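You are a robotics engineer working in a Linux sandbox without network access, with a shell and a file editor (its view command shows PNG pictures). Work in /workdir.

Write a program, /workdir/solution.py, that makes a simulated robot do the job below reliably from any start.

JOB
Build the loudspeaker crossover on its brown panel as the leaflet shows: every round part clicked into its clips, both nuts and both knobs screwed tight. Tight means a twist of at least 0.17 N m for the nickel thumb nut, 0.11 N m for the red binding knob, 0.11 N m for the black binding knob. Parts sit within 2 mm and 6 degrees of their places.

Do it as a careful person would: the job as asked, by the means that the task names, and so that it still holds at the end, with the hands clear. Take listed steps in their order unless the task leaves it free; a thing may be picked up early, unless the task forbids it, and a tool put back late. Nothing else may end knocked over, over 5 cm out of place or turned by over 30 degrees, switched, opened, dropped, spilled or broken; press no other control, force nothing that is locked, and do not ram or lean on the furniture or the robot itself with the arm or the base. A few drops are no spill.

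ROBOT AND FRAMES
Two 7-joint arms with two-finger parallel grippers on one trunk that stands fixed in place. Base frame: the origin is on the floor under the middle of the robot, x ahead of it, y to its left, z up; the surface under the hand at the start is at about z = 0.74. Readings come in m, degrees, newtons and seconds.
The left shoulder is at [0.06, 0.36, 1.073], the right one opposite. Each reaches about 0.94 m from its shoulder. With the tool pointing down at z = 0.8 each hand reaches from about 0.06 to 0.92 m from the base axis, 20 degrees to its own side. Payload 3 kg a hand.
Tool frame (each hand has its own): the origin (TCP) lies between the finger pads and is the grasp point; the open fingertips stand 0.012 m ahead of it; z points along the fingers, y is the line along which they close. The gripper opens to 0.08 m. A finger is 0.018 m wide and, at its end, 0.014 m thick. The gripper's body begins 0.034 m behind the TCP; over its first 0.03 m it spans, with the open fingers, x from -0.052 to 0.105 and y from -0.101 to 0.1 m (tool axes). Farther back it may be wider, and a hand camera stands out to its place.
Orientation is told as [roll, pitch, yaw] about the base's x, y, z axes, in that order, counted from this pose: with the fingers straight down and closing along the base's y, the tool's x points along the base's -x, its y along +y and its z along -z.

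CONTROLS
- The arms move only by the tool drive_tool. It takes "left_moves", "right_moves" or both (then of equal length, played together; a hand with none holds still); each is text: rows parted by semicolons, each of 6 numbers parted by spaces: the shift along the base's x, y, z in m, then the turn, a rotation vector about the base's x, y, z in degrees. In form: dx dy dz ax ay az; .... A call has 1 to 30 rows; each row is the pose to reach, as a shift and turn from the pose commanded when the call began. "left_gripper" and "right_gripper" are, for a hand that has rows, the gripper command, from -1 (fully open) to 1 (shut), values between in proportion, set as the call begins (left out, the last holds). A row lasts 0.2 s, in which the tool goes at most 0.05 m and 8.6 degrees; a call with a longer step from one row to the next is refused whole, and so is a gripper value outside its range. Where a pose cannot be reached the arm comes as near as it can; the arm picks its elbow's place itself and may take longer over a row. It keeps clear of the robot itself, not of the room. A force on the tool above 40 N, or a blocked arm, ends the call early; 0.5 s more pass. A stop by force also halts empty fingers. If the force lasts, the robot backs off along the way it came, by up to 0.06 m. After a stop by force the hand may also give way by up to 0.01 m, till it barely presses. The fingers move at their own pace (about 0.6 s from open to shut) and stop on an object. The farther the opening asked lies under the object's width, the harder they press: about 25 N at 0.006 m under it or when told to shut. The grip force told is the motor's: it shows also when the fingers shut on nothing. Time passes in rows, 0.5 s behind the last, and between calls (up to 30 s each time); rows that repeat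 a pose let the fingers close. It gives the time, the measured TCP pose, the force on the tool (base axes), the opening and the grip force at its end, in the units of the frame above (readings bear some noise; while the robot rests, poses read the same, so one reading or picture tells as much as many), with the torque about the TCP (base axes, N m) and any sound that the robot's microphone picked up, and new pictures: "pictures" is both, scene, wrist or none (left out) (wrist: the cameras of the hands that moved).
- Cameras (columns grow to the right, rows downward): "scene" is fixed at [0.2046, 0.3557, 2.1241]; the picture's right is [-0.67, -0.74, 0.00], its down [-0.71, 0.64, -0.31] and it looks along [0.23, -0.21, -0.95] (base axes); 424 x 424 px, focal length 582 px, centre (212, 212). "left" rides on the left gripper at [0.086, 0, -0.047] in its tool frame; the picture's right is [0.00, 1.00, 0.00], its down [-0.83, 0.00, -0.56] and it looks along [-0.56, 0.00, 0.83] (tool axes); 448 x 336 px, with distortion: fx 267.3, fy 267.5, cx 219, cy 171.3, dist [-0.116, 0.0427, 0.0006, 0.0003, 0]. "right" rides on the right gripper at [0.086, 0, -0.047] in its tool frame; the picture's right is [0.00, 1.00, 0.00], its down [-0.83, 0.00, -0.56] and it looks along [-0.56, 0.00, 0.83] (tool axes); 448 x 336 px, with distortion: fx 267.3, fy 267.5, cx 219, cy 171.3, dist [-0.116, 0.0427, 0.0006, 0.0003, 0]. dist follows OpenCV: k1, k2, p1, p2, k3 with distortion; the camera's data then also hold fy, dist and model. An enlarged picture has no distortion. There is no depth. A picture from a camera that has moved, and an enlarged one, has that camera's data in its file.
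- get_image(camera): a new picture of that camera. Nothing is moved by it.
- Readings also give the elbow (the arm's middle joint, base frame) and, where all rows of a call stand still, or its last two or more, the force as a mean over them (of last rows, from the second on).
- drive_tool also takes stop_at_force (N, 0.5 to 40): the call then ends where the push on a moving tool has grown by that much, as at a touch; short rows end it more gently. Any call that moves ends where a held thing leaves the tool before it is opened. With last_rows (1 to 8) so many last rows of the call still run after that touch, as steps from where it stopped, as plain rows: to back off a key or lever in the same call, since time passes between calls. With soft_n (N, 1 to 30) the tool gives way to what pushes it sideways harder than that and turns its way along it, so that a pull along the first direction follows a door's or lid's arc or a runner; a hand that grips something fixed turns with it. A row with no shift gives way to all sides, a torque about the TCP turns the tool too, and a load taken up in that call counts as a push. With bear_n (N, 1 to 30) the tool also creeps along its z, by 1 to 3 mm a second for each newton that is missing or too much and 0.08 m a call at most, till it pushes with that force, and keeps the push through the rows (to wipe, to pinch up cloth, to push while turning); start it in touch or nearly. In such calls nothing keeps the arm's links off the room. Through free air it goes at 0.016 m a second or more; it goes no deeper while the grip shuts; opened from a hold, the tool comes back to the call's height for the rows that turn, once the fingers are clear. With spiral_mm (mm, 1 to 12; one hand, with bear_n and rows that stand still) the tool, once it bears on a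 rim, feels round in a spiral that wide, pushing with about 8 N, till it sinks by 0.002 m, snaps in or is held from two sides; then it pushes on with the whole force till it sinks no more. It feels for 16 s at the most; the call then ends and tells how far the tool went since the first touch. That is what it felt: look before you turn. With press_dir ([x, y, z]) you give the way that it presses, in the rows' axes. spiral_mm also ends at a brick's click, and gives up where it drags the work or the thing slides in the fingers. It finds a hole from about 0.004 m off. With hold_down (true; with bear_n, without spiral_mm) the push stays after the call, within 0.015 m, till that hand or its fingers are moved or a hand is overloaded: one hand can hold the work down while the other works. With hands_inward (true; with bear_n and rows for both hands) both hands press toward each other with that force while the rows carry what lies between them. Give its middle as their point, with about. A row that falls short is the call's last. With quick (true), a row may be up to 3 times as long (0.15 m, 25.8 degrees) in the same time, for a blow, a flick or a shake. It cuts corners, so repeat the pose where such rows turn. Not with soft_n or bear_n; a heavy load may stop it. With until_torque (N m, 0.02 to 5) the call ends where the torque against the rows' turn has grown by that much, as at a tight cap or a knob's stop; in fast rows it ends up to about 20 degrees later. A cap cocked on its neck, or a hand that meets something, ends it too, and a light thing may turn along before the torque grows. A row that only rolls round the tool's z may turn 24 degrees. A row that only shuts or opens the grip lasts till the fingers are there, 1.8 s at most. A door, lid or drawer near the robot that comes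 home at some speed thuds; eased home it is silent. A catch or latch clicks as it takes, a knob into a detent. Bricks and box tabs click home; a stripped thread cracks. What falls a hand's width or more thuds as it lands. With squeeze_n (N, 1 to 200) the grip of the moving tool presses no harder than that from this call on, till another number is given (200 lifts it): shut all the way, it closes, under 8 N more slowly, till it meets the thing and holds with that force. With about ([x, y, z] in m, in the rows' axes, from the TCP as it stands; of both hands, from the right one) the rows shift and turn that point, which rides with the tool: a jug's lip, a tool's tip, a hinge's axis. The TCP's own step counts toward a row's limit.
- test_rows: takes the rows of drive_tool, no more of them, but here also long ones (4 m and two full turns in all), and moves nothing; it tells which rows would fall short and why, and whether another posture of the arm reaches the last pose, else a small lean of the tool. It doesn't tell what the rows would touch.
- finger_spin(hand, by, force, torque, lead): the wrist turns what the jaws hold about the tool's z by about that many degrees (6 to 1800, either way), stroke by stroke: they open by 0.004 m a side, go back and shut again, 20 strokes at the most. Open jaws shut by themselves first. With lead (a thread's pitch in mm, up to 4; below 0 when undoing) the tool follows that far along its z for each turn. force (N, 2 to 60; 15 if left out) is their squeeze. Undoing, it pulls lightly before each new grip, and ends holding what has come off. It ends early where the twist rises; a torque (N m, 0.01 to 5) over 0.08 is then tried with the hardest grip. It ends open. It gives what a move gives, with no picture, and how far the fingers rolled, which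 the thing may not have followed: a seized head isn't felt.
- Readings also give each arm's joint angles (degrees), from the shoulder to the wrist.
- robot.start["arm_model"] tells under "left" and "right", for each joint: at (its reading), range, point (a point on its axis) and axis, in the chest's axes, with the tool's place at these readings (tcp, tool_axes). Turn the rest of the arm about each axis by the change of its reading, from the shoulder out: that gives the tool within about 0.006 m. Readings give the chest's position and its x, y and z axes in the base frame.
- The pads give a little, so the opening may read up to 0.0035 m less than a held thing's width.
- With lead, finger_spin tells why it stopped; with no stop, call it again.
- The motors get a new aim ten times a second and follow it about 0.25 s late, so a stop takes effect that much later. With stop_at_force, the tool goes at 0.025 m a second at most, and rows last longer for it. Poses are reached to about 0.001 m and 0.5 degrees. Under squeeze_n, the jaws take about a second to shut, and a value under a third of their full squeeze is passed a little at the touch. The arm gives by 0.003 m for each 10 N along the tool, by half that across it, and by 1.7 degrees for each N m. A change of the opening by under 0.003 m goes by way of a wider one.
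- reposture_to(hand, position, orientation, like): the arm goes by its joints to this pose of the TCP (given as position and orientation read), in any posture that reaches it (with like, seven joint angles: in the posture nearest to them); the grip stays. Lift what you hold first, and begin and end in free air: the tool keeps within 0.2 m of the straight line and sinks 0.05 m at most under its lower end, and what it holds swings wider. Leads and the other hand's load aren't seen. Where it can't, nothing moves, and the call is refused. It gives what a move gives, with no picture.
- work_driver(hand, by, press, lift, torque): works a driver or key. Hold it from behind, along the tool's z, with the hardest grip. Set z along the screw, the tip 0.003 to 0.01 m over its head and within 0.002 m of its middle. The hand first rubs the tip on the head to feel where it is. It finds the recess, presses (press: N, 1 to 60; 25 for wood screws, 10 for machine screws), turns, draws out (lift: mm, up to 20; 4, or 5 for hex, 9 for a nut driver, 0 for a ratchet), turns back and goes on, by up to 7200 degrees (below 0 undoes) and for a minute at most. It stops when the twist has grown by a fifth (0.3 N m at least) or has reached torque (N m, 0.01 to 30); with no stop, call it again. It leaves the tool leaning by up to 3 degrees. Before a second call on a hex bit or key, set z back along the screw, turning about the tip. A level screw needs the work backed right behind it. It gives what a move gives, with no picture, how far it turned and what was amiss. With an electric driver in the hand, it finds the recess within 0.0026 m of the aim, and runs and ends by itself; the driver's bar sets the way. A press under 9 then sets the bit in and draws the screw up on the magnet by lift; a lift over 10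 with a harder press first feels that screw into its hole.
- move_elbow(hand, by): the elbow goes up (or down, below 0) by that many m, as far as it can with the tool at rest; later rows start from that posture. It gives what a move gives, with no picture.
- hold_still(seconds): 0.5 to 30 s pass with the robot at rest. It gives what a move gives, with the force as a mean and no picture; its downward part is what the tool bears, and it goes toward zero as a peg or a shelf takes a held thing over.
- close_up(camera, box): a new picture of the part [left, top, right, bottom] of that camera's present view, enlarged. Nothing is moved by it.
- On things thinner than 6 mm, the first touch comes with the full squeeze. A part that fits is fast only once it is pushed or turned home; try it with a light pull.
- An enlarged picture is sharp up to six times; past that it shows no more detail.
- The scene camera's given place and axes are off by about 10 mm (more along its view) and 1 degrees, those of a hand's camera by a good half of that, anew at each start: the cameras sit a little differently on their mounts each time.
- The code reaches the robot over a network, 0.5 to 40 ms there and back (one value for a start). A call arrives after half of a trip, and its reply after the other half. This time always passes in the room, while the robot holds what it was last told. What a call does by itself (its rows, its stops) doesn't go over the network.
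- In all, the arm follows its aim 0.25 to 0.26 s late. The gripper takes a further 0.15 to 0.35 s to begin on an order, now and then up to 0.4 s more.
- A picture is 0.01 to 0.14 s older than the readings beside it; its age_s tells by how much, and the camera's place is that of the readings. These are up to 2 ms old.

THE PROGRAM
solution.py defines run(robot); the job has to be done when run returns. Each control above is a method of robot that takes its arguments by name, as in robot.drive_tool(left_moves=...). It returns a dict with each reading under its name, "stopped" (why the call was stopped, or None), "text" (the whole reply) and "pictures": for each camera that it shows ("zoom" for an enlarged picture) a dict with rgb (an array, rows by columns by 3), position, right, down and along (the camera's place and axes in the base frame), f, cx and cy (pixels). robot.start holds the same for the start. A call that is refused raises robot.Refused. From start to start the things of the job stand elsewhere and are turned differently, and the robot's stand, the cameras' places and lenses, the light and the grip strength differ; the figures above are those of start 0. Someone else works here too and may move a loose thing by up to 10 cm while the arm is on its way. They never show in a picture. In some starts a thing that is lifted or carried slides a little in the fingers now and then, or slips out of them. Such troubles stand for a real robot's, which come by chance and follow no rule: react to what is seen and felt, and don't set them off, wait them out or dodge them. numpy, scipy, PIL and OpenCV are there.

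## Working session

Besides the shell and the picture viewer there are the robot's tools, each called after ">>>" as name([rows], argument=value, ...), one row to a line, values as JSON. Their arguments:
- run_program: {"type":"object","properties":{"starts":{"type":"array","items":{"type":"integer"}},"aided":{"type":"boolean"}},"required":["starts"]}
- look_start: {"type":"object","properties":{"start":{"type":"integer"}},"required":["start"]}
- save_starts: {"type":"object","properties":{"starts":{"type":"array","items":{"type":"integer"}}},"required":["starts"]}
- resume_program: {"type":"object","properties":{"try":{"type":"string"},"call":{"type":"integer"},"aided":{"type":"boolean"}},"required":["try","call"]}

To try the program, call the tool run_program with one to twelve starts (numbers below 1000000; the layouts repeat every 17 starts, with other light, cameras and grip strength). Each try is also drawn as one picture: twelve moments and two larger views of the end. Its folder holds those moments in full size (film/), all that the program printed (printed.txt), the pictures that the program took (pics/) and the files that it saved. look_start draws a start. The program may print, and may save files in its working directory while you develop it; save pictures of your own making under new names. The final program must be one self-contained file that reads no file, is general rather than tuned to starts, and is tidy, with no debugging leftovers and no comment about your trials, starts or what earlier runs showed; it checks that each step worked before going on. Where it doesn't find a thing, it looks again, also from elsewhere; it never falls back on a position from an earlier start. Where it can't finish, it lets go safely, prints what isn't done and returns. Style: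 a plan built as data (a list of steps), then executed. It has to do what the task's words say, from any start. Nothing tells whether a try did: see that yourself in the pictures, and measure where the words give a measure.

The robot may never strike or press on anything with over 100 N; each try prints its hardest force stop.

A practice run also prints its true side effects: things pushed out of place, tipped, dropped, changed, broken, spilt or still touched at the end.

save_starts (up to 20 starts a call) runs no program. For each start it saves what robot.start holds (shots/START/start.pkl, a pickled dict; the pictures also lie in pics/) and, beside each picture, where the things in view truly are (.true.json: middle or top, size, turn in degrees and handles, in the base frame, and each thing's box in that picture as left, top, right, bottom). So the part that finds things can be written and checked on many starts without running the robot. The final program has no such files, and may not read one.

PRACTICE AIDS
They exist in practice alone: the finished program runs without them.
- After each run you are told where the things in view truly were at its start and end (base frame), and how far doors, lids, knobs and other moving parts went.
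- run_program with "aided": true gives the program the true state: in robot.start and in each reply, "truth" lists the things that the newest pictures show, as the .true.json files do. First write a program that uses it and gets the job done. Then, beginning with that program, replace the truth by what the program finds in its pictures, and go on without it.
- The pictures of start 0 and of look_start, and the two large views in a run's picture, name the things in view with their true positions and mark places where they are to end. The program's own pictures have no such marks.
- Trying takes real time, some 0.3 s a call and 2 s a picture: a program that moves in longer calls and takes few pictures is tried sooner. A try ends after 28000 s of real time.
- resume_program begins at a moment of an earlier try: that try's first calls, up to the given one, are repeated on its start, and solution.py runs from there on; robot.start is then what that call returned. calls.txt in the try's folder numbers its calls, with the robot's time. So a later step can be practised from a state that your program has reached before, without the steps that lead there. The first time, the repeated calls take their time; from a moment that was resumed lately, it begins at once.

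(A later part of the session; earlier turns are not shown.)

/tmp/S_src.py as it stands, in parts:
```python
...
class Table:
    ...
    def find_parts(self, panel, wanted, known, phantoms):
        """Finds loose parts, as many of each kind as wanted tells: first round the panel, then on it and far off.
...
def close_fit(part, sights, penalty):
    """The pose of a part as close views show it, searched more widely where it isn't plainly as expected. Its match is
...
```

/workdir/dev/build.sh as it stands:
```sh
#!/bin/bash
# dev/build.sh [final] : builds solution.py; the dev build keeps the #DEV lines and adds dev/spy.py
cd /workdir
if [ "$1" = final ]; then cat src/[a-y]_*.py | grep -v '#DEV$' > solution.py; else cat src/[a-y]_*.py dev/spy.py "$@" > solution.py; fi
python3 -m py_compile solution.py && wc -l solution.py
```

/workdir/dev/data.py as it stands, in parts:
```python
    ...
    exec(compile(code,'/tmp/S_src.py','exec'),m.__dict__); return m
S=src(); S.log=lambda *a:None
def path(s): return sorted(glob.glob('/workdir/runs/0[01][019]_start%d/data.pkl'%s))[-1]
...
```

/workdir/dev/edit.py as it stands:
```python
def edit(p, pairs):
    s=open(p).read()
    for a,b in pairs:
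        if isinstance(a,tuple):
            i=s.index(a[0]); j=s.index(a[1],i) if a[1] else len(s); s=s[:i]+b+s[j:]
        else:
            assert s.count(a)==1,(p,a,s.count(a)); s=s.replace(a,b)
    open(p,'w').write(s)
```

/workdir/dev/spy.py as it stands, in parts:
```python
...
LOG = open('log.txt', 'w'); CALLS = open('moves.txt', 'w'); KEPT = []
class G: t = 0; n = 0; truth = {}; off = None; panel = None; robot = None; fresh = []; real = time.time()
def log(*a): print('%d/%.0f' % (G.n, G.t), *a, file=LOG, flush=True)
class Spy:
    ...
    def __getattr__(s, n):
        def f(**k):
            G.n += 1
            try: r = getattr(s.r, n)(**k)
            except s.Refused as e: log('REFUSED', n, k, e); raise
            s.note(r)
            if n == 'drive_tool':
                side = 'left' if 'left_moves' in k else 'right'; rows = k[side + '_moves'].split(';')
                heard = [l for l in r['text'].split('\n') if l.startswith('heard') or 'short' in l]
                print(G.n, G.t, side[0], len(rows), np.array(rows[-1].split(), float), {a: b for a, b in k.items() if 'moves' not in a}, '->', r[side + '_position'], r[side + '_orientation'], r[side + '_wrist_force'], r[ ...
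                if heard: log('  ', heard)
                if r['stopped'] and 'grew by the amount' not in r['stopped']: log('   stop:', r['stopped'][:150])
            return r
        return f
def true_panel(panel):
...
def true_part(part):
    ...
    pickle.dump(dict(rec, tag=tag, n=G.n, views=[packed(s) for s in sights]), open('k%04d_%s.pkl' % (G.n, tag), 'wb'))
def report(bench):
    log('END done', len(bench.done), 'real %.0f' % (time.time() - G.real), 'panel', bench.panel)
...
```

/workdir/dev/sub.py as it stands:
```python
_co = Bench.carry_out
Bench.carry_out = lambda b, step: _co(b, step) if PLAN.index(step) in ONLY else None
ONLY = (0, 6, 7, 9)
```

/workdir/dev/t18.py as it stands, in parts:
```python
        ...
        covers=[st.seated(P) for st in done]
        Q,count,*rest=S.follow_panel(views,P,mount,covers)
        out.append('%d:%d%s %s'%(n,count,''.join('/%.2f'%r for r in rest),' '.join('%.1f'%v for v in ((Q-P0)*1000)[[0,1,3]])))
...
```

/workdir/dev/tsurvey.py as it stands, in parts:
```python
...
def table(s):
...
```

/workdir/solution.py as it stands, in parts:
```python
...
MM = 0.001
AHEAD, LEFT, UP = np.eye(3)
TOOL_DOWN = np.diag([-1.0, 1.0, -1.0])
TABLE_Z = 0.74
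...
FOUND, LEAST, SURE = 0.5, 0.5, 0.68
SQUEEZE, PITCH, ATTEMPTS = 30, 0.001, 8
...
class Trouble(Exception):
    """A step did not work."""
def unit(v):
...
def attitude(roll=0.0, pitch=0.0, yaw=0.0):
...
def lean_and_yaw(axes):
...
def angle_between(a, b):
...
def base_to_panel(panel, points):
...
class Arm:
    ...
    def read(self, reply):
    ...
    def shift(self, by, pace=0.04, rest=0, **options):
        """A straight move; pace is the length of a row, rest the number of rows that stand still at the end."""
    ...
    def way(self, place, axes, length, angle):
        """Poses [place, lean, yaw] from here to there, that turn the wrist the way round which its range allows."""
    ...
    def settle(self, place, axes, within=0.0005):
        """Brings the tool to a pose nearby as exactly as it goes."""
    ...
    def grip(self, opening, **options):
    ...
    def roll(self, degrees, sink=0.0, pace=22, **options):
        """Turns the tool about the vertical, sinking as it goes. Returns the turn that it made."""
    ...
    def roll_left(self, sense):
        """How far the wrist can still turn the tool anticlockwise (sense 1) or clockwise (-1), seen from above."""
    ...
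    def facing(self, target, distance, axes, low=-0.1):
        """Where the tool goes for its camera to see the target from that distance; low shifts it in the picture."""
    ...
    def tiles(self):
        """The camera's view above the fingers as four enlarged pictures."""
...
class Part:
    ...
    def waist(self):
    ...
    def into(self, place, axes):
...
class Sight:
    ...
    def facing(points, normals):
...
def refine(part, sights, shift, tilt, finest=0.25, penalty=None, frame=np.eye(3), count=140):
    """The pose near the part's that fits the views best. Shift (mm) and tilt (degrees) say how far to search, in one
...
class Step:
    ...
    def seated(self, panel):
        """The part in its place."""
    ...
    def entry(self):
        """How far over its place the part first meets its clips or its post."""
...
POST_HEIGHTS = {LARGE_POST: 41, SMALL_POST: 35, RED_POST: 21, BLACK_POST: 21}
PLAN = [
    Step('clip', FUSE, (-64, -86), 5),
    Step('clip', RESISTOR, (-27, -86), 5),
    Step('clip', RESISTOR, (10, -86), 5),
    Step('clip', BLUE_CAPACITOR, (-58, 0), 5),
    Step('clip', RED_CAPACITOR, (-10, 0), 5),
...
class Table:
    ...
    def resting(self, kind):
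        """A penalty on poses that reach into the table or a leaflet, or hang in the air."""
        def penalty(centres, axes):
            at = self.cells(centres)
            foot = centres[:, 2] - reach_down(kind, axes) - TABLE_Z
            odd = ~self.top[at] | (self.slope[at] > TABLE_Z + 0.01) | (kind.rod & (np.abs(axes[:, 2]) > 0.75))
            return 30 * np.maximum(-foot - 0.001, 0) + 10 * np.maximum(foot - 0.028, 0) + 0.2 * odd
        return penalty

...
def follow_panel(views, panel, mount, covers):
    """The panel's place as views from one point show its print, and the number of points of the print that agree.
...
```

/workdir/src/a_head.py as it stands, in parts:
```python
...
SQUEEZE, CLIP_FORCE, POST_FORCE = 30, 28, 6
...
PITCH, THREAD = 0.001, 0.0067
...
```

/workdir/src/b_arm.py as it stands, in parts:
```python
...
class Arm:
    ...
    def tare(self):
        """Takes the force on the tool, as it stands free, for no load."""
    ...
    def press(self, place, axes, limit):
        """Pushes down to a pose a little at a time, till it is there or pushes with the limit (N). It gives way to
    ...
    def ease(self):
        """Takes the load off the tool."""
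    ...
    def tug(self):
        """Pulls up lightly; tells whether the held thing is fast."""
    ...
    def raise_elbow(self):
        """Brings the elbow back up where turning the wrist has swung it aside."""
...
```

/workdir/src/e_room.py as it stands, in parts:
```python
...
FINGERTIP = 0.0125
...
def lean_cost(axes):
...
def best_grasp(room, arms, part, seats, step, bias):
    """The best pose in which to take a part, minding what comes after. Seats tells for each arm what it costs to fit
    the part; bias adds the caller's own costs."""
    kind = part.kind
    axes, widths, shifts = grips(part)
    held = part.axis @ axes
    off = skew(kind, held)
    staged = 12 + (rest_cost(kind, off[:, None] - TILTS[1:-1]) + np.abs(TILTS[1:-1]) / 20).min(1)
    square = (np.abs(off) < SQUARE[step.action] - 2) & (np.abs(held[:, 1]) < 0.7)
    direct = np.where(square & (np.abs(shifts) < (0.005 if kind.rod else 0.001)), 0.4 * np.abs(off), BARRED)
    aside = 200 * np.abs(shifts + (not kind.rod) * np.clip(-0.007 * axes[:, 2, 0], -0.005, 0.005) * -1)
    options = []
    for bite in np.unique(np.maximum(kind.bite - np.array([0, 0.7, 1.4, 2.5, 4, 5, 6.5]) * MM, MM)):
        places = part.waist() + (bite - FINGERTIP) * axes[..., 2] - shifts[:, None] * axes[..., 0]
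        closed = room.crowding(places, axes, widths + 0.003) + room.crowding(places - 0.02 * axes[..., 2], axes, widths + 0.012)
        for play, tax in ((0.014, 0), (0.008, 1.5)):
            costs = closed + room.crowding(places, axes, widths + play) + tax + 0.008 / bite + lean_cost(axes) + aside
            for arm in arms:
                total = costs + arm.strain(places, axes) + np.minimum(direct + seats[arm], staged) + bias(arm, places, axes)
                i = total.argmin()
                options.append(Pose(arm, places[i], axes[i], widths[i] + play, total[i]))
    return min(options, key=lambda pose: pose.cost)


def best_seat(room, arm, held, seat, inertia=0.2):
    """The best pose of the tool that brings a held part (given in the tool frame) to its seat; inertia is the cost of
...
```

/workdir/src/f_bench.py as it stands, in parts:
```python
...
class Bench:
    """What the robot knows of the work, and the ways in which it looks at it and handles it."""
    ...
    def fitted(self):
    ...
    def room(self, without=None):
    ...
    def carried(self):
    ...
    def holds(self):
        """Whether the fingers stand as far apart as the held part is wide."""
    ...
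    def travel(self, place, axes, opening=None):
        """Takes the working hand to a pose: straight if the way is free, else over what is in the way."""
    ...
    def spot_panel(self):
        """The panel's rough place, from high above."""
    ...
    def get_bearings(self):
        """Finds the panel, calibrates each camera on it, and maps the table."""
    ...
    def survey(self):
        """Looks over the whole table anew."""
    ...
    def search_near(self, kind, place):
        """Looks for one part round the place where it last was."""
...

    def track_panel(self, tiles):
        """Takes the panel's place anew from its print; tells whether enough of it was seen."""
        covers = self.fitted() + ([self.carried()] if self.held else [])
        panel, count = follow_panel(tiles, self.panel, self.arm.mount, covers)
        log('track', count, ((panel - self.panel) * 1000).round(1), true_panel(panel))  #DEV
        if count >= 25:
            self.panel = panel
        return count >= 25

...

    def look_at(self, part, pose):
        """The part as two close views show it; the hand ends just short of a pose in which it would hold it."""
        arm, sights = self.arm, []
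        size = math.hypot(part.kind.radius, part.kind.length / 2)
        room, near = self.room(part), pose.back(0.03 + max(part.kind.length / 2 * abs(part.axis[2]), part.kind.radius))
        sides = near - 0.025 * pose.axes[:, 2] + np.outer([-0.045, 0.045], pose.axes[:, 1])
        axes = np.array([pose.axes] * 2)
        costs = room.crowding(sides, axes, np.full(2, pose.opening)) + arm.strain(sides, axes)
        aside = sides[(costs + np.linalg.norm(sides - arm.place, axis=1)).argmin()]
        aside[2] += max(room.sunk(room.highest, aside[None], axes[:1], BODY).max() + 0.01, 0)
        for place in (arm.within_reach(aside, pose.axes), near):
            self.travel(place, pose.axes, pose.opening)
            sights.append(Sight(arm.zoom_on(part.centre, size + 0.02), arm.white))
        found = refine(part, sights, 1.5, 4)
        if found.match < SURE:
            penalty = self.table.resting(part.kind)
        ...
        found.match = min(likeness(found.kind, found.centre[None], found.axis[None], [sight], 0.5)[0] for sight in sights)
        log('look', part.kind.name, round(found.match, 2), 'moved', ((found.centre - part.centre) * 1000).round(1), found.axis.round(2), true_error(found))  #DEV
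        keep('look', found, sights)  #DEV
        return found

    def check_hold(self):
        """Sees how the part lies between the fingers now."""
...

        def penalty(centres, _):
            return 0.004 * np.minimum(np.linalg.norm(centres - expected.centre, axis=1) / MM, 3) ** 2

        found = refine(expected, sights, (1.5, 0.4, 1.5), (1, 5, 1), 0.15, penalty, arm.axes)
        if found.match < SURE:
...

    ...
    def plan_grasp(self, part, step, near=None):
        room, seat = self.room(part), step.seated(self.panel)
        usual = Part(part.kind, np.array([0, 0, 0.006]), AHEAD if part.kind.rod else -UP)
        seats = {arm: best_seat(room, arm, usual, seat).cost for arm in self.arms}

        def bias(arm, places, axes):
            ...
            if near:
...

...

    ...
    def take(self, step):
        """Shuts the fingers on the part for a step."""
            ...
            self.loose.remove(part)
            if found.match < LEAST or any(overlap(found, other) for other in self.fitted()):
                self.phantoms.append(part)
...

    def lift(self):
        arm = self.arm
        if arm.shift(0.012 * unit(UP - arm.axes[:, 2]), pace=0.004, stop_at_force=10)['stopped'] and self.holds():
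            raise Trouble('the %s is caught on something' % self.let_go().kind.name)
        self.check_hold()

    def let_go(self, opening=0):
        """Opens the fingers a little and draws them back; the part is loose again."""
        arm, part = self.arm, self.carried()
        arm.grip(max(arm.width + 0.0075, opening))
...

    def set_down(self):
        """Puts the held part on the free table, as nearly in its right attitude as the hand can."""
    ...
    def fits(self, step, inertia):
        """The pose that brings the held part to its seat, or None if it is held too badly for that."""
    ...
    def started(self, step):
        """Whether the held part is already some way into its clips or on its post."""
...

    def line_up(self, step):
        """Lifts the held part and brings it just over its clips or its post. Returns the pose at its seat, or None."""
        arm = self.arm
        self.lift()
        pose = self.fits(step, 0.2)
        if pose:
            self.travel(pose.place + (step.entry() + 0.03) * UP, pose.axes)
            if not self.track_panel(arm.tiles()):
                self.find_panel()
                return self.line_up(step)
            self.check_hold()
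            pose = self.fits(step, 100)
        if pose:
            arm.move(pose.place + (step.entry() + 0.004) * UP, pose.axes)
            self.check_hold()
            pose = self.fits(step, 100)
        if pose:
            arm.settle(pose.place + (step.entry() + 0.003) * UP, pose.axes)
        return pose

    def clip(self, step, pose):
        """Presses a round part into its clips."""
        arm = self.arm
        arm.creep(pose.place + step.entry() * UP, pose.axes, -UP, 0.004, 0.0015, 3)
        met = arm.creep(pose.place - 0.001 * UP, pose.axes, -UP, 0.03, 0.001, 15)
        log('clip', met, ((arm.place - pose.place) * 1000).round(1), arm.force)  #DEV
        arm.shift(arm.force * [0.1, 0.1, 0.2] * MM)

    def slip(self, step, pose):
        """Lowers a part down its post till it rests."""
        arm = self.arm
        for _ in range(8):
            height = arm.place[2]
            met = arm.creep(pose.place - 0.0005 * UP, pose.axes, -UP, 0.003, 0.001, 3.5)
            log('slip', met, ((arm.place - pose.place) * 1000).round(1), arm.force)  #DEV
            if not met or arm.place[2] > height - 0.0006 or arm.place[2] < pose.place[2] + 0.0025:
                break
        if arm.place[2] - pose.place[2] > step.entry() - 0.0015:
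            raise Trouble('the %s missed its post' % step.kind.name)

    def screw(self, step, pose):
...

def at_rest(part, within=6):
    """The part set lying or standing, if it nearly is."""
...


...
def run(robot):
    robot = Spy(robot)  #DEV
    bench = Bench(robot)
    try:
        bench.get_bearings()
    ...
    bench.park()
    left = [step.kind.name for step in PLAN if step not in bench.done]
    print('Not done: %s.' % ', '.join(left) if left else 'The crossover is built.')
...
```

```bash
cd /workdir && python3 - <<'E'
import sys; sys.path.insert(0,'dev')
from edit import edit
edit('src/e_room.py',[
("    aside = 200 * np.abs(shifts + (not kind.rod) * np.clip(-0.007 * axes[:, 2, 0], -0.005, 0.005) * -1)\n","    awkward = lean_cost(axes) + (200 if kind.rod else 500) * np.abs(shifts)\n"),
(" + lean_cost(axes) + aside\n"," + awkward\n"),
("(0.005 if kind.rod else 0.001))","(0.005 if kind.rod else 0.0025))"),
])
edit('src/f_bench.py',[
(("    def track_panel(self, tiles):","    def look_at("),'''    def read_print(self, yaws=(0,)):
        covers = self.fitted() + ([self.carried()] if self.held else [])
        panel, count = follow_panel(self.arm.tiles(), self.panel, self.arm.mount, covers, yaws)
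        log('track', round(count), ((panel - self.panel) * 1000).round(1), true_panel(panel))  #DEV
        return panel, count

    def track_panel(self):
        """Takes the panel's place anew from the print near the hand; tells whether it was seen about where it was."""
        panel, count = self.read_print()
        steady = count >= 25 and np.linalg.norm((panel - self.panel)[:2]) + 0.1 * abs(panel[3] - self.panel[3]) < 0.0025
        self.panel = panel if steady else self.panel
        return steady

    def find_panel(self):
        """Finds the panel again from farther off."""
        for anew in (False, True):
            self.panel = self.spot_panel() if anew else self.panel
            self.travel(self.arm.facing(self.panel[:3], 0.2, TOOL_DOWN), TOOL_DOWN)
            panel, count = self.read_print((0, -1.5, 1.5, -3, 3, -5, 5))
            if count >= 60:
                self.panel = panel
                return
        raise Trouble('the print on the panel is not to be seen')

'''),
(("        found = refine(part, sights, 1.5, 4)\n","        log('look'"),"        found = close_fit(part, sights, self.table.resting(part.kind))\n"),
(("        def penalty(centres, _):","        found = refine(expected"),'''        def penalty(centres, axes):
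            away = np.linalg.norm(centres - expected.centre, axis=1) / MM
            slant = np.degrees(np.arccos(np.clip(axes @ expected.axis, -1, 1)))
            return np.minimum(0.004 * away ** 2, 0.012 * away) + 0.003 * slant

'''),
("""        usual = Part(part.kind, np.array([0, 0, 0.006]), AHEAD if part.kind.rod else -UP)
        seats = {arm: best_seat(room, arm, usual, seat).cost for arm in self.arms}
""","""        usual = [Part(part.kind, depth * UP, AHEAD if part.kind.rod else -UP) for depth in (0.006, 0.011)]
        seats = {arm: min(best_seat(room, arm, held, seat).cost for held in usual) for arm in self.arms}
"""),
("            if found.match < LEAST or any(","            if found.match < LEAST + 0.07 * step.kind.rod or any("),
(("    def lift(self):","    def let_go"),'''    def lift(self):
        arm = self.arm
        on_post = any(np.linalg.norm(base_to_panel(self.panel, self.carried().centre)[:2] - post) < 3 for post in POST_HEIGHTS)
        arm.shift(0.012 * unit(UP - arm.axes[:, 2]), pace=0.004, stop_at_force=4 if on_post else 10)
        if arm.reply['stopped'] and self.holds():
            raise Trouble('the %s is caught on something' % self.let_go().kind.name)
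        self.check_hold()

'''),
(("    def line_up(self, step):","def at_rest("),'''    def line_up(self, step):
        """Lifts the held part and brings it just over its clips or its post. Returns the pose at its seat, or None."""
        arm = self.arm
        self.lift()
        for first in (True, False):
            pose = self.fits(step, 0.2)
            if not pose:
                return None
            self.travel(pose.place + (step.entry() + 0.03) * UP, pose.axes)
            if self.track_panel() or not first:
                break
            self.find_panel()
        if step.twist:
            arm.roll(arm.roll_left(1) - 10)
        for height in (0.005, 0.003):
            self.check_hold()
            pose = self.fits(step, 100)
            if not pose:
                return None
            arm.settle(pose.place + (step.entry() + height) * UP, pose.axes, 0.0005 if height < 0.004 else 0.002)
        arm.tare()
        return pose

    def clip(self, step, pose):
        """Presses a round part into its clips."""
        arm = self.arm
        arm.heard.clear()
        arm.press(pose.place - 0.006 * UP, pose.axes, CLIP_FORCE)
        log('clip', ((arm.place - pose.place) * 1000).round(1), arm.force, arm.heard)  #DEV
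        arm.ease()

    def slip(self, step, pose):
        """Lowers a part down its post till it rests."""
        arm = self.arm
        arm.press(pose.place - 0.002 * UP, pose.axes, POST_FORCE)
        log('slip', ((arm.place - pose.place) * 1000).round(1), arm.force)  #DEV
        arm.ease()
        if arm.place[2] - pose.place[2] > step.entry() - 0.002:
            raise Trouble('the %s missed its post' % step.kind.name)

    def catch_thread(self, step, pose):
        """Presses a nut or knob on its post and turns it, till a light pull finds it fast."""
        arm = self.arm
        for _ in range(3):
            arm.press(pose.place + (THREAD - 0.003) * UP, pose.axes, POST_FORCE - 1)
            log('start', ((arm.place - pose.place) * 1000).round(1), arm.force, true_part(self.carried()))  #DEV
            if arm.place[2] - pose.place[2] > step.entry() - 0.0005:
                break
            stroke = arm.roll_left(-1)
            turned = arm.roll(-stroke, PITCH * stroke / 360, until_torque=0.1)
            log('first stroke', round(turned), bool(arm.reply['stopped']), ((arm.place - pose.place) * 1000).round(1), arm.force, true_part(self.carried()))  #DEV
            if arm.tug():
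                return
            arm.roll(-turned)
        arm.shift(0.01 * UP, pace=0.003, stop_at_force=3)
        raise Trouble('the %s does not catch its thread' % step.kind.name)

    def screw(self, step, pose):
        """Sets a nut or knob on its post, runs it down stroke by stroke and tightens it."""
        arm, kind, seat = self.arm, step.kind, step.seated(self.panel)
        self.catch_thread(step, pose)
        place = seat.waist() + (FINGERTIP - kind.bite + PITCH) * UP

        def new_grip():
            arm.grip(2 * kind.radius + 0.008)
            arm.roll(arm.roll_left(1))
            arm.settle(place, attitude(yaw=lean_and_yaw(arm.axes)[1]), 0.0007)
            arm.grip(0, squeeze_n=SQUEEZE)
            self.held = seat.into(arm.place, arm.axes)
            if not self.holds():
                raise Trouble('the %s has come off its post' % self.let_go(2 * kind.radius + 0.008).kind.name)

        for _ in range(12):
            new_grip()
            stroke = arm.roll_left(-1) - 60
            turned = arm.roll(-stroke, PITCH * stroke / 360, until_torque=0.1)
            log('stroke', round(turned), bool(arm.reply['stopped']), ((arm.place - place) * 1000).round(1), arm.force, arm.width, true_part(seat))  #DEV
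            if not arm.reply['stopped']:
                turned = arm.roll(-60, PITCH / 6, until_torque=0.1)
            if arm.reply['stopped'] and tighten(self, step, new_grip, seat):
                return
        raise Trouble('the %s does not come tight' % kind.name)

    def inspect(self, step, pose):
        """Looks whether the part that was just let go sits in its place."""
        part = self.loose[-1]
        found = self.look_at(step.seated(self.panel), pose)
        if not self.track_panel():
            self.find_panel()
        seat = step.seated(self.panel)
        off, slant = found.centre - seat.centre, angle_between(found.axis, seat.axis)
        slant = slant if step.kind.sided else min(slant, 180 - slant)
        log('inspect', (off * 1000).round(1), round(slant, 1), self.arm.heard)  #DEV
        self.loose.remove(part)
        level = off[2] < 0.0013 and slant < (3 if step.kind.rod else 6)
        if found.match > LEAST and level and np.linalg.norm(off) < 0.0025:
            return
        self.loose.append(found if found.match > LEAST else part)
        raise Trouble('the %s does not sit in its place' % step.kind.name)

    def recover(self, step):
        """After a mishap: gets the hand empty and clear."""
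        arm = self.arm
        if not self.held:
            arm.shift(-0.02 * arm.axes[:, 2], pace=0.01)
        elif arm.width < 0.003:
            part = self.let_go()
            self.loose.remove(part)
            self.search_near(part.kind, part.centre * [1, 1, 0] + TABLE_Z * UP)
        elif self.started(step) or arm.shift(0.02 * UP, pace=0.004, stop_at_force=6)['stopped'] and arm.width > 0.003:
            self.let_go()
        else:
            self.set_down()

    def attempt(self, step):
        """One try at a step. Tells whether it is done, or the part was only set down to be taken in a better way."""
        self.take(step)
        pose = self.started(step) and self.fits(step, 100)
        if pose:
            self.arm.tare()
        pose = pose or self.line_up(step)
        if not pose:
            self.set_down()
            return False
        getattr(self, step.action)(step, pose)
        self.let_go()
        self.inspect(step, pose if not step.twist else self.upright(step))
        return True

    def upright(self, step):
        self.arm.raise_elbow()
        usual = Part(step.kind, (FINGERTIP - step.kind.bite) * UP, -UP)
        return best_seat(self.room(), self.arm, usual, step.seated(self.panel))

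    def carry_out(self, step):
        """Does one step of the plan and checks it; tries again where it goes wrong."""
        self.tried, self.phantoms, troubles, upset = [], [], [], False
        for _ in range(ATTEMPTS):
            try:
                if upset:
                    self.recover(step)
                    if len(troubles) % 4 == 0:
                        self.survey()
                upset = False
                if self.attempt(step):
                    return self.done.append(step)
            except Trouble as error:
                print('%s; trying again' % error)
                log('TROUBLE', error)  #DEV
                troubles, upset = troubles + [error], True
        raise troubles[-1] if troubles else Trouble('the %s cannot be taken the right way' % step.kind.name)

    def withdraw(self, step):
        """Lets go of what the hand may still hold, and takes it clear of the work."""
        for way_out in (lambda: self.held and self.recover(step), lambda: self.held and self.let_go(), self.park):
            try:
                way_out()
            except Trouble as error:
                print('While withdrawing: %s.' % error)


def tighten(bench, step, new_grip, seat):
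    arm = bench.arm
    def tq(): return arm.reply[arm.side + '_torque'][2]
    log('seated', true_part(seat), arm.reply[arm.side + '_finger_force'])
    new_grip()
    turned = arm.roll(-40, pace=3, until_torque=2.4 * step.twist)
    log('tighten', round(turned, 1), bool(arm.reply['stopped']), tq(), true_part(seat))
    res = []
    for k in range(4):
        turned = arm.roll(-12, pace=1.5, until_torque=1.3 * step.twist)
        res.append(bool(arm.reply['stopped']))
        log('test', round(turned, 1), res[-1], tq(), true_part(seat))
    for k in range(4):
        turned = arm.roll(-3, pace=1.5)
        log('nudge', round(turned, 1), tq(), true_part(seat))
    arm.shift(np.zeros(3), rest=3); log(arm.reply['text'])
    if any(res):
        arm.read(arm.robot.finger_spin(hand=arm.side, by=60, force=25, torque=1.5 * step.twist, lead=1.0))
        log('spin', [l for l in arm.reply['text'].split('\\n') if not l.startswith(('left', 'right', 'chest', 'truth'))][:8], true_part(seat))
    return any(res)


'''),
(("    bench = Bench(robot)\n    try:","    left = [step"),'''    bench, step = Bench(robot), PLAN[0]
    try:
        bench.get_bearings()
        for step in PLAN:
            log('STEP', step.kind.name, step.spot)  #DEV
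            bench.carry_out(step)
    except Trouble as error:
        print('Stopped: %s.' % error)
    last_checks(bench)  #DEV
    bench.withdraw(step)
'''),
])
edit('dev/spy.py',[
("def log(*a)","def trace(*a): print('   ', *a, file=CALLS, flush=True)\ndef log(*a)"),
("                heard = [l for l in r['text'].split('\\n') if l.startswith('heard') or 'short' in l]\n",""),
("            if n == 'drive_tool':\n","            heard = [l for l in r['text'].split('\\n') if l.startswith('heard') or 'short' in l]\n            if heard: log('  ', n, heard, r.get('heard'))\n            if n == 'move_elbow': log('elbow', r[k['hand'] + '_elbow'], r[k['hand'] + '_joint angles'], r['stopped'])\n            if n == 'drive_tool':\n"),
("                if heard: log('  ', heard)\n",""),
("r[side + '_joint angles'], r['stopped'], heard","r[side + '_joint angles'], r[side + '_elbow'], r['stopped'] and r['stopped'][:70], heard"),
("def report(bench):","""def last_checks(bench):
    try:
        if bench.table and not bench.held:
            P = bench.panel; bench.find_panel(); log('spot again', bench.spot_panel() - P)
    except Trouble as e: log('last checks', e)
def report(bench):"""),
])
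edit('dev/data.py',[("S.log=lambda *a:None","S.log=S.trace=lambda *a:None")])
E
sed -i 's/Q,count,\*rest=S.follow_panel(views,P,mount,covers)/Q,count,*rest=S.follow_panel(views,P,mount,covers,(0,))/' dev/t18.py; dev/build.sh && python3 -m pyflakes solution.py 2>/dev/null | head; OMP_NUM_THREADS=1 timeout 500 python3 dev/t18.py 021_start16
```

```text
1935 solution.py
021_start16 191:97 -0.2 -0.5 -2.0 | 212:89 -0.3 -0.5 -0.7 | 236:85 -0.4 -0.4 1.1 | 254:151 -0.2 -0.4 -1.2 | 272:121 -0.4 -0.4 -0.5 | 296:111 -0.4 -0.3 -1.2 | 319:118 -0.2 -0.4 -2.7 | 343:140 -0.1 -0.7 0.0 | 361:110 0.0 -0.5 0.2 | 385:101 -0.1 -0.3 2.0 | 409:100 -0.2 -0.5 0.8 | 450:104 -0.4 -0.4 0.2 | 468:75 -0.1 -0.4 -0.7 | 491:77 -0.1 -0.1 0.2 | 515:84 -0.1 -0.4 -0.6 | 536:167 -0.2 -0.4 -3.5 | 557:116 0.5 -0.5 -3.8 | 581:112 0.5 -0.5 -2.9 | 637:103 0.4 -0.3 -3.5 | 656:66 0.7 -0.6 -3.5 | 677:127 0.7 -0.6 -3.3 | 695:81 0.9 -0.7 -3.5 | 712:88 1.3 -0.4 -2.9 | 732:50 1.1 -0.2 -2.4 | 801:115 0.8 -0.5 -4.7 | 823:118 0.6 -0.3 -4.3 | 843:62 0.7 -0.6 -3.8 | 934:48 0.2 -1.6 -5.2 | 958:94 0.7 -0.7 -7.0 | 1058:84 0.2 -0.4 -8.6 | 1077:141 0.4 -0.8 -6.9 | 1098:110 0.5 -0.8 -8.0 | 1117:140 0.2 -0.9 -9.2 | 1143:88 0.5 -0.7 -8.6 | 1163:79 0.3 -0.6 -7.8 | 1186:80 0.4 -0.7 -8.2 | 1204:108 0.4 -0.6 -9.5 | 1226:107 0.2 -0.5 -8.8 | 1243:105 -0.1 -0.9 -13.4 | 1261:105 0.4 -0.9 -9.5 | 1279:79 0.4 -0.9 -7.8 | 1431:73 2.2 -0.0 -13.7 | 1571:88 3.1 -0.5 -29.4
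```

```bash
cd /workdir && python3 - <<'E'
import sys; sys.path.insert(0,'dev')
from edit import edit
edit('src/f_bench.py',[
("            stroke = arm.roll_left(-1) - 60\n","            stroke = arm.roll_left(-1)\n"),
("            if not arm.reply['stopped']:\n                turned = arm.roll(-60, PITCH / 6, until_torque=0.1)\n",""),
])
edit('dev/spy.py',[("            G.n += 1\n","            G.n += 1\n            if G.t > LIMIT: log('TIME LIMIT'); raise SystemError('time limit')\n"),
("class G:","LIMIT = 2300\nclass G:")])
open('dev/sub.py','w').write('''_co = Bench.carry_out
Bench.carry_out = lambda b, step: _co(b, step) if PLAN.index(step) in ONLY else None
ONLY = (1, 5, 7, 9, 11, 13, 15)
LIMIT = 800
''')
E
dev/build.sh dev/sub.py; cat dev/sv2.py
```

```text
1939 solution.py
import sys,time; sys.path.insert(0,'/workdir/dev')
from sv import *
from multiprocessing import Pool
def one(s):
    items=[]
    P,sights,truth=load(s); t0=time.time(); T=S.Table(P,sights); t00=time.time()
    log=[]; old=T.search
    def search(kind,allowed,count):
        r=old(kind,allowed,count); log.extend(r); return r
    T.search=search
    parts=T.find_parts(P,{k:k.count for k in S.KINDS},[]); t1=time.time(); T.settle(parts); t2=time.time()
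    def err(p): return min([np.linalg.norm(p.centre-t['centre'])*1000 for t in truth if t['name']==p.kind.name],default=-1)
    bad=[p for p in parts if err(p)>2.5 or p.match<.62]
    fa=sorted([p for p in log if err(p)>25 and not any(np.linalg.norm(p.centre-q.centre)<.02 for q in parts)],key=lambda p:-p.match)[:2]
    f=lambda p:'%s %.2f e%.1f'%(p.kind.name[:11],p.match,err(p))
    print(s,len(parts),'t%.0f %.0f %.0f'%(t00-t0,t1-t00,t2-t1),[k.name for k in S.KINDS if sum(p.kind is k for p in parts)<k.count],'BAD',[f(p) for p in bad],'FALSE',[f(p) for p in fa],flush=True)
    for p in bad+[q for q in fa[:1] if q.match>.55]:
        for sg in T.sights_on(p.centre)[:2]:
            full=[g for g in sights if g.view.place is sg.view.place][0]
            items.append(('%d %s %s'%(s,f(p),np.ravel(S.in_view(p.kind,p.centre[None],p.axis[None],sg,.75)).round(1)),crop(full.view,[p],230)))
    pickle.dump([(p.kind.name,p.centre,p.axis,p.match) for p in parts],open('/tmp/parts%d.pkl'%s,'wb'))
    return items,(s,mapimg(T,parts))
if __name__=='__main__':
    with Pool(2,maxtasksperchild=1) as p: R=p.map(one,list(map(int,sys.argv[1:])) or range(17),1)
    items=sum([r[0] for r in R],[])
    if items: sheet(items[:48],'v/a.png',cols=8,size=(230,230))
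    sheet([r[1] for r in R][:12],'v/b.png',cols=3,size=(620,400))
```

```bash
cd /workdir && python3 - <<'E'
import sys; sys.path.insert(0,'dev')
from edit import edit
edit('dev/sv2.py',[
("T.find_parts(P,{k:k.count for k in S.KINDS},[]); t1=time.time(); T.settle(parts)","T.find_parts(P,WANT,[],[]); t1=time.time(); T.level(P,parts)"),
("[k.name for k in S.KINDS if sum(p.kind is k for p in parts)<k.count]","[k.name for k in WANT if sum(p.kind is k for p in parts)<WANT[k]]"),
("def one(s):","WANT=S.Counter(st.kind for st in S.PLAN)\ndef one(s):"),
])
E
(OMP_NUM_THREADS=1 timeout 1200 python3 dev/sv2.py > /tmp/sv2.txt 2>&1; OMP_NUM_THREADS=1 timeout 900 python3 dev/t10.py > /tmp/t10.txt 2>&1) > /dev/null 2>&1 &
```

```text
(no output)
```

>>> run_program(starts=[13,16,3,9,7], aided=true)

```text
start 13: the program ran to its end; ended at 695 s after 713 calls; force stops 0; side effects: none; picture: runs/022_start13/film.png
truly, at the start (base frame, m): large air coil middle [0.764, -0.041, 0.753], turned 150.0 degrees; clamp disc middle [0.657, -0.113, 0.762], turned -90.0 degrees; small air coil middle [0.803, -0.255, 0.75], turned -31.0 degrees; clamp disc middle [0.657, -0.201, 0.762], turned -90.0 degrees; red post collar middle [0.757, 0.025, 0.744], turned -85.0 degrees; black post collar middle [0.735, -0.107, 0.756], turned -33.0 degrees; green power resistor middle [0.738, 0.278, 0.759], turned 138.0 degrees; blue film capacitor middle [0.794, 0.194, 0.748], turned -176.0 degrees; white speaker fuse middle [0.762, 0.347, 0.759], turned 66.0 degrees; yellow film capacitor middle [0.521, 0.46, 0.753], turned 26.0 degrees; red tweeter capacitor middle [0.629, 0.453, 0.75], turned 95.0 degrees; green power resistor middle [0.725, 0.456, 0.747], turned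 -149.0 degrees; iron-cored coil middle [0.545, 0.371, 0.764], turned -4.0 degrees; nickel thumb nut middle [0.648, -0.267, 0.747], turned 82.0 degrees; nickel thumb nut middle [0.554, -0.218, 0.759], turned -113.0 degrees; red binding knob middle [0.709, -0.17, 0.761], turned 127.0 degrees
truly, at the end (base frame, m): large air coil middle [0.657, 0.177, 0.767], turned 151.0 degrees; clamp disc middle [0.657, 0.178, 0.782], turned 15.0 degrees; small air coil middle [0.803, -0.255, 0.75], turned -31.0 degrees; clamp disc middle [0.657, -0.201, 0.762], turned -90.0 degrees; red post collar middle [0.757, 0.025, 0.744], turned -85.0 degrees; black post collar middle [0.666, -0.016, 0.758], turned -16.0 degrees; green power resistor middle [0.738, 0.278, 0.759], turned 138.0 degrees; blue film capacitor middle [0.794, 0.194, 0.748], turned -176.0 degrees; white speaker fuse middle [0.762, 0.347, 0.759], turned 66.0 degrees; yellow film capacitor middle [0.521, 0.46, 0.753], turned 26.0 degrees; red tweeter capacitor middle [0.629, 0.453, 0.75], turned 95.0 degrees; green power resistor middle [0.584, 0.003, 0.766], turned 90.0 degrees; iron-cored coil middle [0.549, 0.176, 0.771], turned 90.0 degrees; nickel thumb nut middle [0.648, -0.267, 0.747], turned 82.0 degrees; nickel thumb nut middle [0.657, 0.177, 0.792], turned 42.0 degrees; red binding knob middle [0.709, -0.17, 0.761], turned 127.0 degrees
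Not done: white speaker fuse, green power resistor, blue film capacitor, red tweeter capacitor, yellow film capacitor, red post collar, red binding knob, small air coil, clamp disc, nickel thumb nut.

start 16: the program ran to its end; ended at 702 s after 707 calls; force stops 0; side effects: none; picture: runs/022_start16/film.png
truly, at the start (base frame, m): large air coil middle [0.775, -0.314, 0.753], turned -168.0 degrees; clamp disc middle [0.477, -0.223, 0.762], turned -90.0 degrees; small air coil middle [0.539, -0.327, 0.762], turned -104.0 degrees; clamp disc middle [0.477, -0.311, 0.762], turned -90.0 degrees; red post collar middle [0.336, -0.299, 0.749], turned 96.0 degrees; black post collar middle [0.736, -0.116, 0.744], turned -48.0 degrees; green power resistor middle [0.425, -0.007, 0.747], turned 30.0 degrees; blue film capacitor middle [0.782, 0.275, 0.748], turned 44.0 degrees; white speaker fuse middle [0.701, 0.095, 0.747], turned -81.0 degrees; yellow film capacitor middle [0.752, -0.015, 0.753], turned 94.0 degrees; red tweeter capacitor middle [0.594, 0.33, 0.762], turned 92.0 degrees; green power resistor middle [0.43, 0.219, 0.747], turned -111.0 degrees; iron-cored coil middle [0.677, 0.353, 0.752], turned 19.0 degrees; nickel thumb nut middle [0.374, -0.341, 0.759], turned -129.0 degrees; nickel thumb nut middle [0.423, -0.228, 0.759], turned 55.0 degrees; red binding knob middle [0.771, -0.255, 0.749], turned -17.0 degrees
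truly, at the end (base frame, m): large air coil middle [0.606, 0.078, 0.767], turned -165.0 degrees; clamp disc middle [0.606, 0.078, 0.782], turned -90.0 degrees; small air coil middle [0.539, -0.327, 0.762], turned -104.0 degrees; clamp disc middle [0.477, -0.311, 0.762], turned -90.0 degrees; red post collar middle [0.336, -0.299, 0.749], turned 96.0 degrees; black post collar middle [0.616, -0.116, 0.758], turned -32.0 degrees; green power resistor middle [0.533, -0.095, 0.766], turned 90.0 degrees; blue film capacitor middle [0.782, 0.275, 0.748], turned 44.0 degrees; white speaker fuse middle [0.701, 0.095, 0.747], turned -81.0 degrees; yellow film capacitor middle [0.752, -0.015, 0.753], turned 94.0 degrees; red tweeter capacitor middle [0.594, 0.33, 0.762], turned 92.0 degrees; green power resistor middle [0.43, 0.219, 0.747], turned -111.0 degrees; iron-cored coil middle [0.498, 0.076, 0.771], turned -90.0 degrees; nickel thumb nut middle [0.374, -0.341, 0.759], turned -129.0 degrees; nickel thumb nut middle [0.606, 0.078, 0.792], turned -115.0 degrees; red binding knob middle [0.771, -0.255, 0.749], turned -17.0 degrees
the fingers met something beside the iron-cored coil; trying again
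the fingers shut to 0 mm, not on the large air coil; trying again
Not done: white speaker fuse, green power resistor, blue film capacitor, red tweeter capacitor, yellow film capacitor, red post collar, red binding knob, small air coil, clamp disc, nickel thumb nut.

start 3: the program ran to its end; ended at 676 s after 710 calls; force stops 0; side effects: none; picture: runs/022_start3/film.png
truly, at the start (base frame, m): large air coil middle [0.766, 0.025, 0.753], turned -54.0 degrees; clamp disc middle [0.657, -0.063, 0.762], turned -90.0 degrees; small air coil middle [0.777, 0.113, 0.75], turned -155.0 degrees; clamp disc middle [0.657, -0.151, 0.762], turned -90.0 degrees; red post collar middle [0.422, 0.008, 0.744], turned 136.0 degrees; black post collar middle [0.766, 0.195, 0.744], turned 122.0 degrees; green power resistor middle [0.482, 0.198, 0.747], turned -59.0 degrees; blue film capacitor middle [0.601, 0.516, 0.748], turned -24.0 degrees; white speaker fuse middle [0.488, 0.38, 0.747], turned 18.0 degrees; yellow film capacitor middle [0.743, 0.502, 0.753], turned -106.0 degrees; red tweeter capacitor middle [0.813, 0.461, 0.75], turned 122.0 degrees; green power resistor middle [0.54, 0.429, 0.759], turned -145.0 degrees; iron-cored coil middle [0.745, 0.317, 0.764], turned -48.0 degrees; nickel thumb nut middle [0.546, -0.087, 0.759], turned 171.0 degrees; nickel thumb nut middle [0.795, -0.126, 0.747], turned 147.0 degrees; red binding knob middle [0.529, -0.218, 0.749], turned -125.0 degrees
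truly, at the end (base frame, m): large air coil middle [0.655, 0.227, 0.767], turned -24.0 degrees; clamp disc middle [0.655, 0.228, 0.782], turned 60.0 degrees; small air coil middle [0.777, 0.113, 0.75], turned -155.0 degrees; clamp disc middle [0.657, -0.151, 0.762], turned -90.0 degrees; red post collar middle [0.422, 0.008, 0.744], turned 136.0 degrees; black post collar middle [0.664, 0.034, 0.758], turned 150.0 degrees; green power resistor middle [0.581, 0.055, 0.766], turned -90.0 degrees; blue film capacitor middle [0.601, 0.516, 0.748], turned -24.0 degrees; white speaker fuse middle [0.488, 0.38, 0.747], turned 18.0 degrees; yellow film capacitor middle [0.743, 0.502, 0.753], turned -106.0 degrees; red tweeter capacitor middle [0.813, 0.461, 0.75], turned 122.0 degrees; green power resistor middle [0.54, 0.429, 0.759], turned -145.0 degrees; iron-cored coil middle [0.547, 0.227, 0.771], turned -90.0 degrees; nickel thumb nut middle [0.655, 0.228, 0.792], turned -114.0 degrees; nickel thumb nut middle [0.795, -0.126, 0.747], turned 147.0 degrees; red binding knob middle [0.529, -0.218, 0.749], turned -125.0 degrees
the green power resistor is not where it was seen; trying again
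Not done: white speaker fuse, green power resistor, blue film capacitor, red tweeter capacitor, yellow film capacitor, red post collar, red binding knob, small air coil, clamp disc, nickel thumb nut.

start 9: the program ran to its end; ended at 790 s after 812 calls; force stops 0; side effects: none; picture: runs/022_start9/film.png
truly, at the start (base frame, m): large air coil middle [0.725, -0.221, 0.762], turned -101.0 degrees; clamp disc middle [0.607, -0.263, 0.762], turned -90.0 degrees; small air coil middle [0.461, -0.406, 0.75], turned 136.0 degrees; clamp disc middle [0.607, -0.351, 0.762], turned -90.0 degrees; red post collar middle [0.728, -0.021, 0.744], turned -119.0 degrees; black post collar middle [0.716, -0.41, 0.744], turned 1.0 degrees; green power resistor middle [0.774, 0.26, 0.747], turned 125.0 degrees; blue film capacitor middle [0.414, -0.001, 0.748], turned 74.0 degrees; white speaker fuse middle [0.457, 0.167, 0.747], turned -78.0 degrees; yellow film capacitor middle [0.458, 0.266, 0.759], turned 169.0 degrees; red tweeter capacitor middle [0.608, 0.175, 0.762], turned 68.0 degrees; green power resistor middle [0.775, 0.113, 0.747], turned 90.0 degrees; iron-cored coil middle [0.616, 0.281, 0.752], turned -179.0 degrees; nickel thumb nut middle [0.427, -0.337, 0.747], turned -28.0 degrees; nickel thumb nut middle [0.692, -0.068, 0.747], turned 35.0 degrees; red binding knob middle [0.743, -0.325, 0.749], turned -22.0 degrees
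truly, at the end (base frame, m): large air coil middle [0.607, 0.025, 0.767], turned -95.0 degrees; clamp disc middle [0.606, 0.026, 0.782], turned -139.0 degrees; small air coil middle [0.461, -0.406, 0.75], turned 136.0 degrees; clamp disc middle [0.607, -0.351, 0.763], turned -90.0 degrees; red post collar middle [0.728, -0.021, 0.744], turned -119.0 degrees; black post collar middle [0.614, -0.168, 0.758], turned -46.0 degrees; green power resistor middle [0.531, -0.147, 0.766], turned 89.0 degrees; blue film capacitor middle [0.414, -0.001, 0.748], turned 74.0 degrees; white speaker fuse middle [0.457, 0.167, 0.747], turned -78.0 degrees; yellow film capacitor middle [0.458, 0.266, 0.759], turned 169.0 degrees; red tweeter capacitor middle [0.608, 0.175, 0.762], turned 68.0 degrees; green power resistor middle [0.775, 0.113, 0.747], turned 90.0 degrees; iron-cored coil middle [0.498, 0.025, 0.771], turned 89.0 degrees; nickel thumb nut middle [0.427, -0.337, 0.747], turned -28.0 degrees; nickel thumb nut middle [0.606, 0.026, 0.792], turned -160.0 degrees; red binding knob middle [0.743, -0.325, 0.749], turned -22.0 degrees
the green power resistor does not sit in its place; trying again
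the black post collar is not where it was seen; trying again
Not done: white speaker fuse, green power resistor, blue film capacitor, red tweeter capacitor, yellow film capacitor, red post collar, red binding knob, small air coil, clamp disc, nickel thumb nut.

start 7: the program crashed; ended at 801 s after 926 calls; force stops 0; side effects: xo knob2 is still touched; picture: runs/022_start7/film.png
truly, at the start (base frame, m): large air coil middle [0.754, -0.008, 0.753], turned 133.0 degrees; clamp disc middle [0.65, -0.209, 0.762], turned -91.0 degrees; small air coil middle [0.805, -0.314, 0.75], turned -151.0 degrees; clamp disc middle [0.648, -0.297, 0.762], turned -91.0 degrees; red post collar middle [0.799, -0.166, 0.744], turned -135.0 degrees; black post collar middle [0.792, -0.1, 0.744], turned -48.0 degrees; green power resistor middle [0.512, 0.266, 0.747], turned -126.0 degrees; blue film capacitor middle [0.489, 0.046, 0.748], turned -149.0 degrees; white speaker fuse middle [0.622, 0.326, 0.754], turned 106.0 degrees; yellow film capacitor middle [0.489, 0.344, 0.753], turned -42.0 degrees; red tweeter capacitor middle [0.796, 0.127, 0.75], turned 117.0 degrees; green power resistor middle [0.724, -0.107, 0.747], turned 115.0 degrees; iron-cored coil middle [0.726, 0.361, 0.752], turned -131.0 degrees; nickel thumb nut middle [0.699, -0.37, 0.747], turned 163.0 degrees; nickel thumb nut middle [0.603, -0.227, 0.759], turned -72.0 degrees; red binding knob middle [0.481, -0.323, 0.749], turned 24.0 degrees
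truly, at the end (base frame, m): large air coil middle [0.754, -0.008, 0.753], turned 133.0 degrees; clamp disc middle [0.65, -0.209, 0.762], turned -91.0 degrees; small air coil middle [0.805, -0.314, 0.75], turned -151.0 degrees; clamp disc middle [0.648, -0.297, 0.762], turned -91.0 degrees; red post collar middle [0.799, -0.166, 0.744], turned -135.0 degrees; black post collar middle [0.665, -0.115, 0.758], turned -35.0 degrees; green power resistor middle [0.582, -0.095, 0.766], turned 90.0 degrees; red tweeter capacitor middle [0.796, 0.127, 0.75], turned 117.0 degrees; green power resistor middle [0.724, -0.107, 0.747], turned 115.0 degrees; nickel thumb nut middle [0.699, -0.37, 0.747], turned 163.0 degrees; nickel thumb nut middle [0.603, -0.227, 0.759], turned -72.0 degrees; red binding knob middle [0.481, -0.323, 0.749], turned 24.0 degrees; black binding knob middle [0.665, -0.116, 0.772], turned 109.0 degrees; crossover panel middle [0.609, -0.009, 0.767], turned -90.0 degrees; grey coil carrier middle [0.637, -0.251, 0.751], turned -91.0 degrees; leaflet middle [0.929, -0.01, 0.873], turned -90.0 degrees
the green power resistor is not where it was seen; trying again
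the fingers met something beside the green power resistor; trying again
the green power resistor does not sit in its place; trying again
the green power resistor does not sit in its place; trying again
the green power resistor is nowhere to be seen; trying again
the green power resistor does not sit in its place; trying again
the iron-cored coil is not where it was seen; trying again
the black post collar does not sit in its place; trying again
Traceback (most recent call last):
  File "solution.py", line 1934, in run
    try: _run(robot)
         ~~~~^^^^^^^
  File "solution.py", line 1853, in run
    bench.carry_out(step)
    ~~~~~~~~~~~~~~~^^^^^^
  File "solution.py", line 1937, in <lambda>
    Bench.carry_out = lambda b, step: _co(b, step) if PLAN.index(step) in ONLY else None
                                      ~~~^^^^^^^^^
  File "solution.py", line 1792, in carry_out
    if self.attempt(step):
       ~~~~~~~~~~~~^^^^^^
  File "solution.py", line 1772, in attempt
    getattr(self, step.action)(step, pose)
    ~~~~~~~~~~~~~~~~~~~~~~~~~~^^^^^^^^^^^^
  File "solution.py", line 1726, in screw
    log('stroke', round(turned), bool(arm.reply['stopped']), ((arm.place - place) * 1000).round(1), arm.force, arm.width, true_part(seat))  #DEV
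                                                                                                                          ~~~~~~~~~^^^^^^
  File "solution.py", line 1906, in true_part
    G.robot.close_up(camera=side, box=[190, 240, 250, 285]); t = nearest(part)
    ~~~~~~~~~~~~~~~~^^^^^^^^^^^^^^^^^^^^^^^^^^^^^^^^^^^^^^^
  File "solution.py", line 1880, in f
    if G.t > LIMIT: log('TIME LIMIT'); raise SystemError('time limit')
                                       ^^^^^^^^^^^^^^^^^^^^^^^^^^^^^^^
SystemError: time limit
```

```bash
cd /workdir; cat /tmp/sv2.txt | cut -c1-230; cat /tmp/t10.txt | cut -c1-420
```

```text
0 17 t1 39 0 [] BAD [] FALSE ['black post  0.57 e202.4', 'white speak 0.55 e406.2']
1 17 t1 42 0 [] BAD [] FALSE ['white speak 0.56 e426.1', 'white speak 0.55 e303.8']
2 17 t1 45 0 [] BAD [] FALSE ['white speak 0.53 e579.5', 'white speak 0.50 e220.2']
3 17 t1 47 0 [] BAD [] FALSE ['nickel thum 0.54 e500.2', 'nickel thum 0.53 e406.7']
4 17 t1 46 0 [] BAD ['green power 0.62 e0.3'] FALSE ['white speak 0.64 e463.7', 'nickel thum 0.59 e93.7']
5 17 t1 47 0 [] BAD [] FALSE ['nickel thum 0.52 e551.9', 'white speak 0.52 e187.6']
6 17 t1 51 0 [] BAD ['green power 0.61 e1.0', 'green power 0.60 e0.4'] FALSE ['iron-cored  0.47 e375.8', 'iron-cored  0.46 e376.3']
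7 17 t1 50 0 [] BAD ['green power 0.61 e0.7', 'green power 0.59 e0.6'] FALSE ['white speak 0.51 e567.1', 'white speak 0.48 e150.9']
8 17 t1 48 0 [] BAD [] FALSE ['white speak 0.51 e138.8', 'white speak 0.51 e136.8']
9 17 t1 47 0 [] BAD ['green power 0.71 e7.0', 'green power 0.60 e1.1'] FALSE ['white speak 0.55 e366.7', 'white speak 0.50 e538.5']
10 17 t1 162 0 [] BAD [] FALSE ['nickel thum 0.51 e222.0', 'white speak 0.50 e304.8']
11 17 t1 164 0 [] BAD ['green power 0.62 e1.2', 'red binding 0.62 e0.3'] FALSE ['red binding 0.54 e234.7', 'red binding 0.53 e233.3']
12 17 t1 50 0 [] BAD ['green power 0.60 e0.6', 'green power 0.60 e0.8', 'white speak 0.56 e239.3'] FALSE ['white speak 0.55 e355.4', 'white speak 0.50 e502.0']
13 17 t1 47 0 [] BAD [] FALSE ['white speak 0.53 e229.7', 'white speak 0.51 e216.9']
14 17 t1 46 0 [] BAD ['green power 0.56 e0.2'] FALSE ['nickel thum 0.53 e497.3', 'white speak 0.51 e86.9']
15 16 t1 47 0 ['red post collar'] BAD ['green power 0.61 e0.8'] FALSE ['red post co 0.55 e277.7', 'red post co 0.54 e279.7']
16 17 t1 44 0 [] BAD ['green power 0.61 e0.9'] FALSE ['black post  0.58 e296.0', 'white speak 0.55 e94.8']
0 stagings 1 t14   white speake: l c31.7 yaw-68 lean20 off-20 b5.5 >rest c2.0 tilt90 | l c2.5 yaw-90 lean0 off0 b4.5 seat0.7   red tweeter : l c17.0 yaw-132 lean10 off0 b3.0 seat0.6
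1 stagings 3 t15
2 stagings 2 t12   green power : l c16.7 yaw-37 lean10 off0 b7.0 seat1.0   red binding : r c37.7 yaw-11 lean10 off-96 b3.3 >rest c19.7 tilt91 | l c25.5 yaw-90 lean20 off70 b4.0 >rest c14.6 tilt20 | r c2.0 yaw20 lean0 off0 b4.0 seat0.0
3 stagings 1 t12   green power : l c17.7 yaw35 lean20 off0 b3.0 seat1.0
4 stagings 1 t11   green power : l c35.3 yaw-19 lean10 off0 b3.0 >rest c1.6 tilt90 | l c2.4 yaw-90 lean0 off0 b4.5 seat0.6
5 stagings 2 t11   red binding : r c16.5 yaw70 lean0 off0 b4.0 seat0.0
6 stagings 0 t10   white speake: l c13.3 yaw-4 lean0 off0 b4.5 seat0.7
7 stagings 1 t11   green power : l c15.5 yaw-127 lean0 off0 b4.5 seat0.6
8 stagings 1 t10
9 stagings 3 t11   white speake: r c13.1 yaw102 lean0 off0 b4.5 seat0.7
10 stagings 0 t12   white speake: l c22.0 yaw24 lean0 off0 b4.5 seat0.7
11 stagings 5 t15
12 stagings 5 t17   white speake: l c68.7 yaw-6 lean20 off0 b3.0 >rest c1.6 tilt90 | l c2.5 yaw-90 lean0 off0 b4.5 seat0.7   nickel thumb: r c57.4 yaw100 lean10 off170 b3.0 >rest c49.7 tilt125 | r c23.5 yaw87 lean31 off60 b3.0 >rest c8.3 tilt15 | l c1.1 yaw-160 lean0 off0 b7.0 seat0.0
13 stagings 3 t20
14 stagings 3 t13   green power : l c30.2 yaw-19 lean10 off0 b5.5 >rest c1.6 tilt90 | r c2.7 yaw90 lean0 off0 b4.5 seat0.9
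15 stagings 1 t11
16 stagings 5 t14
```

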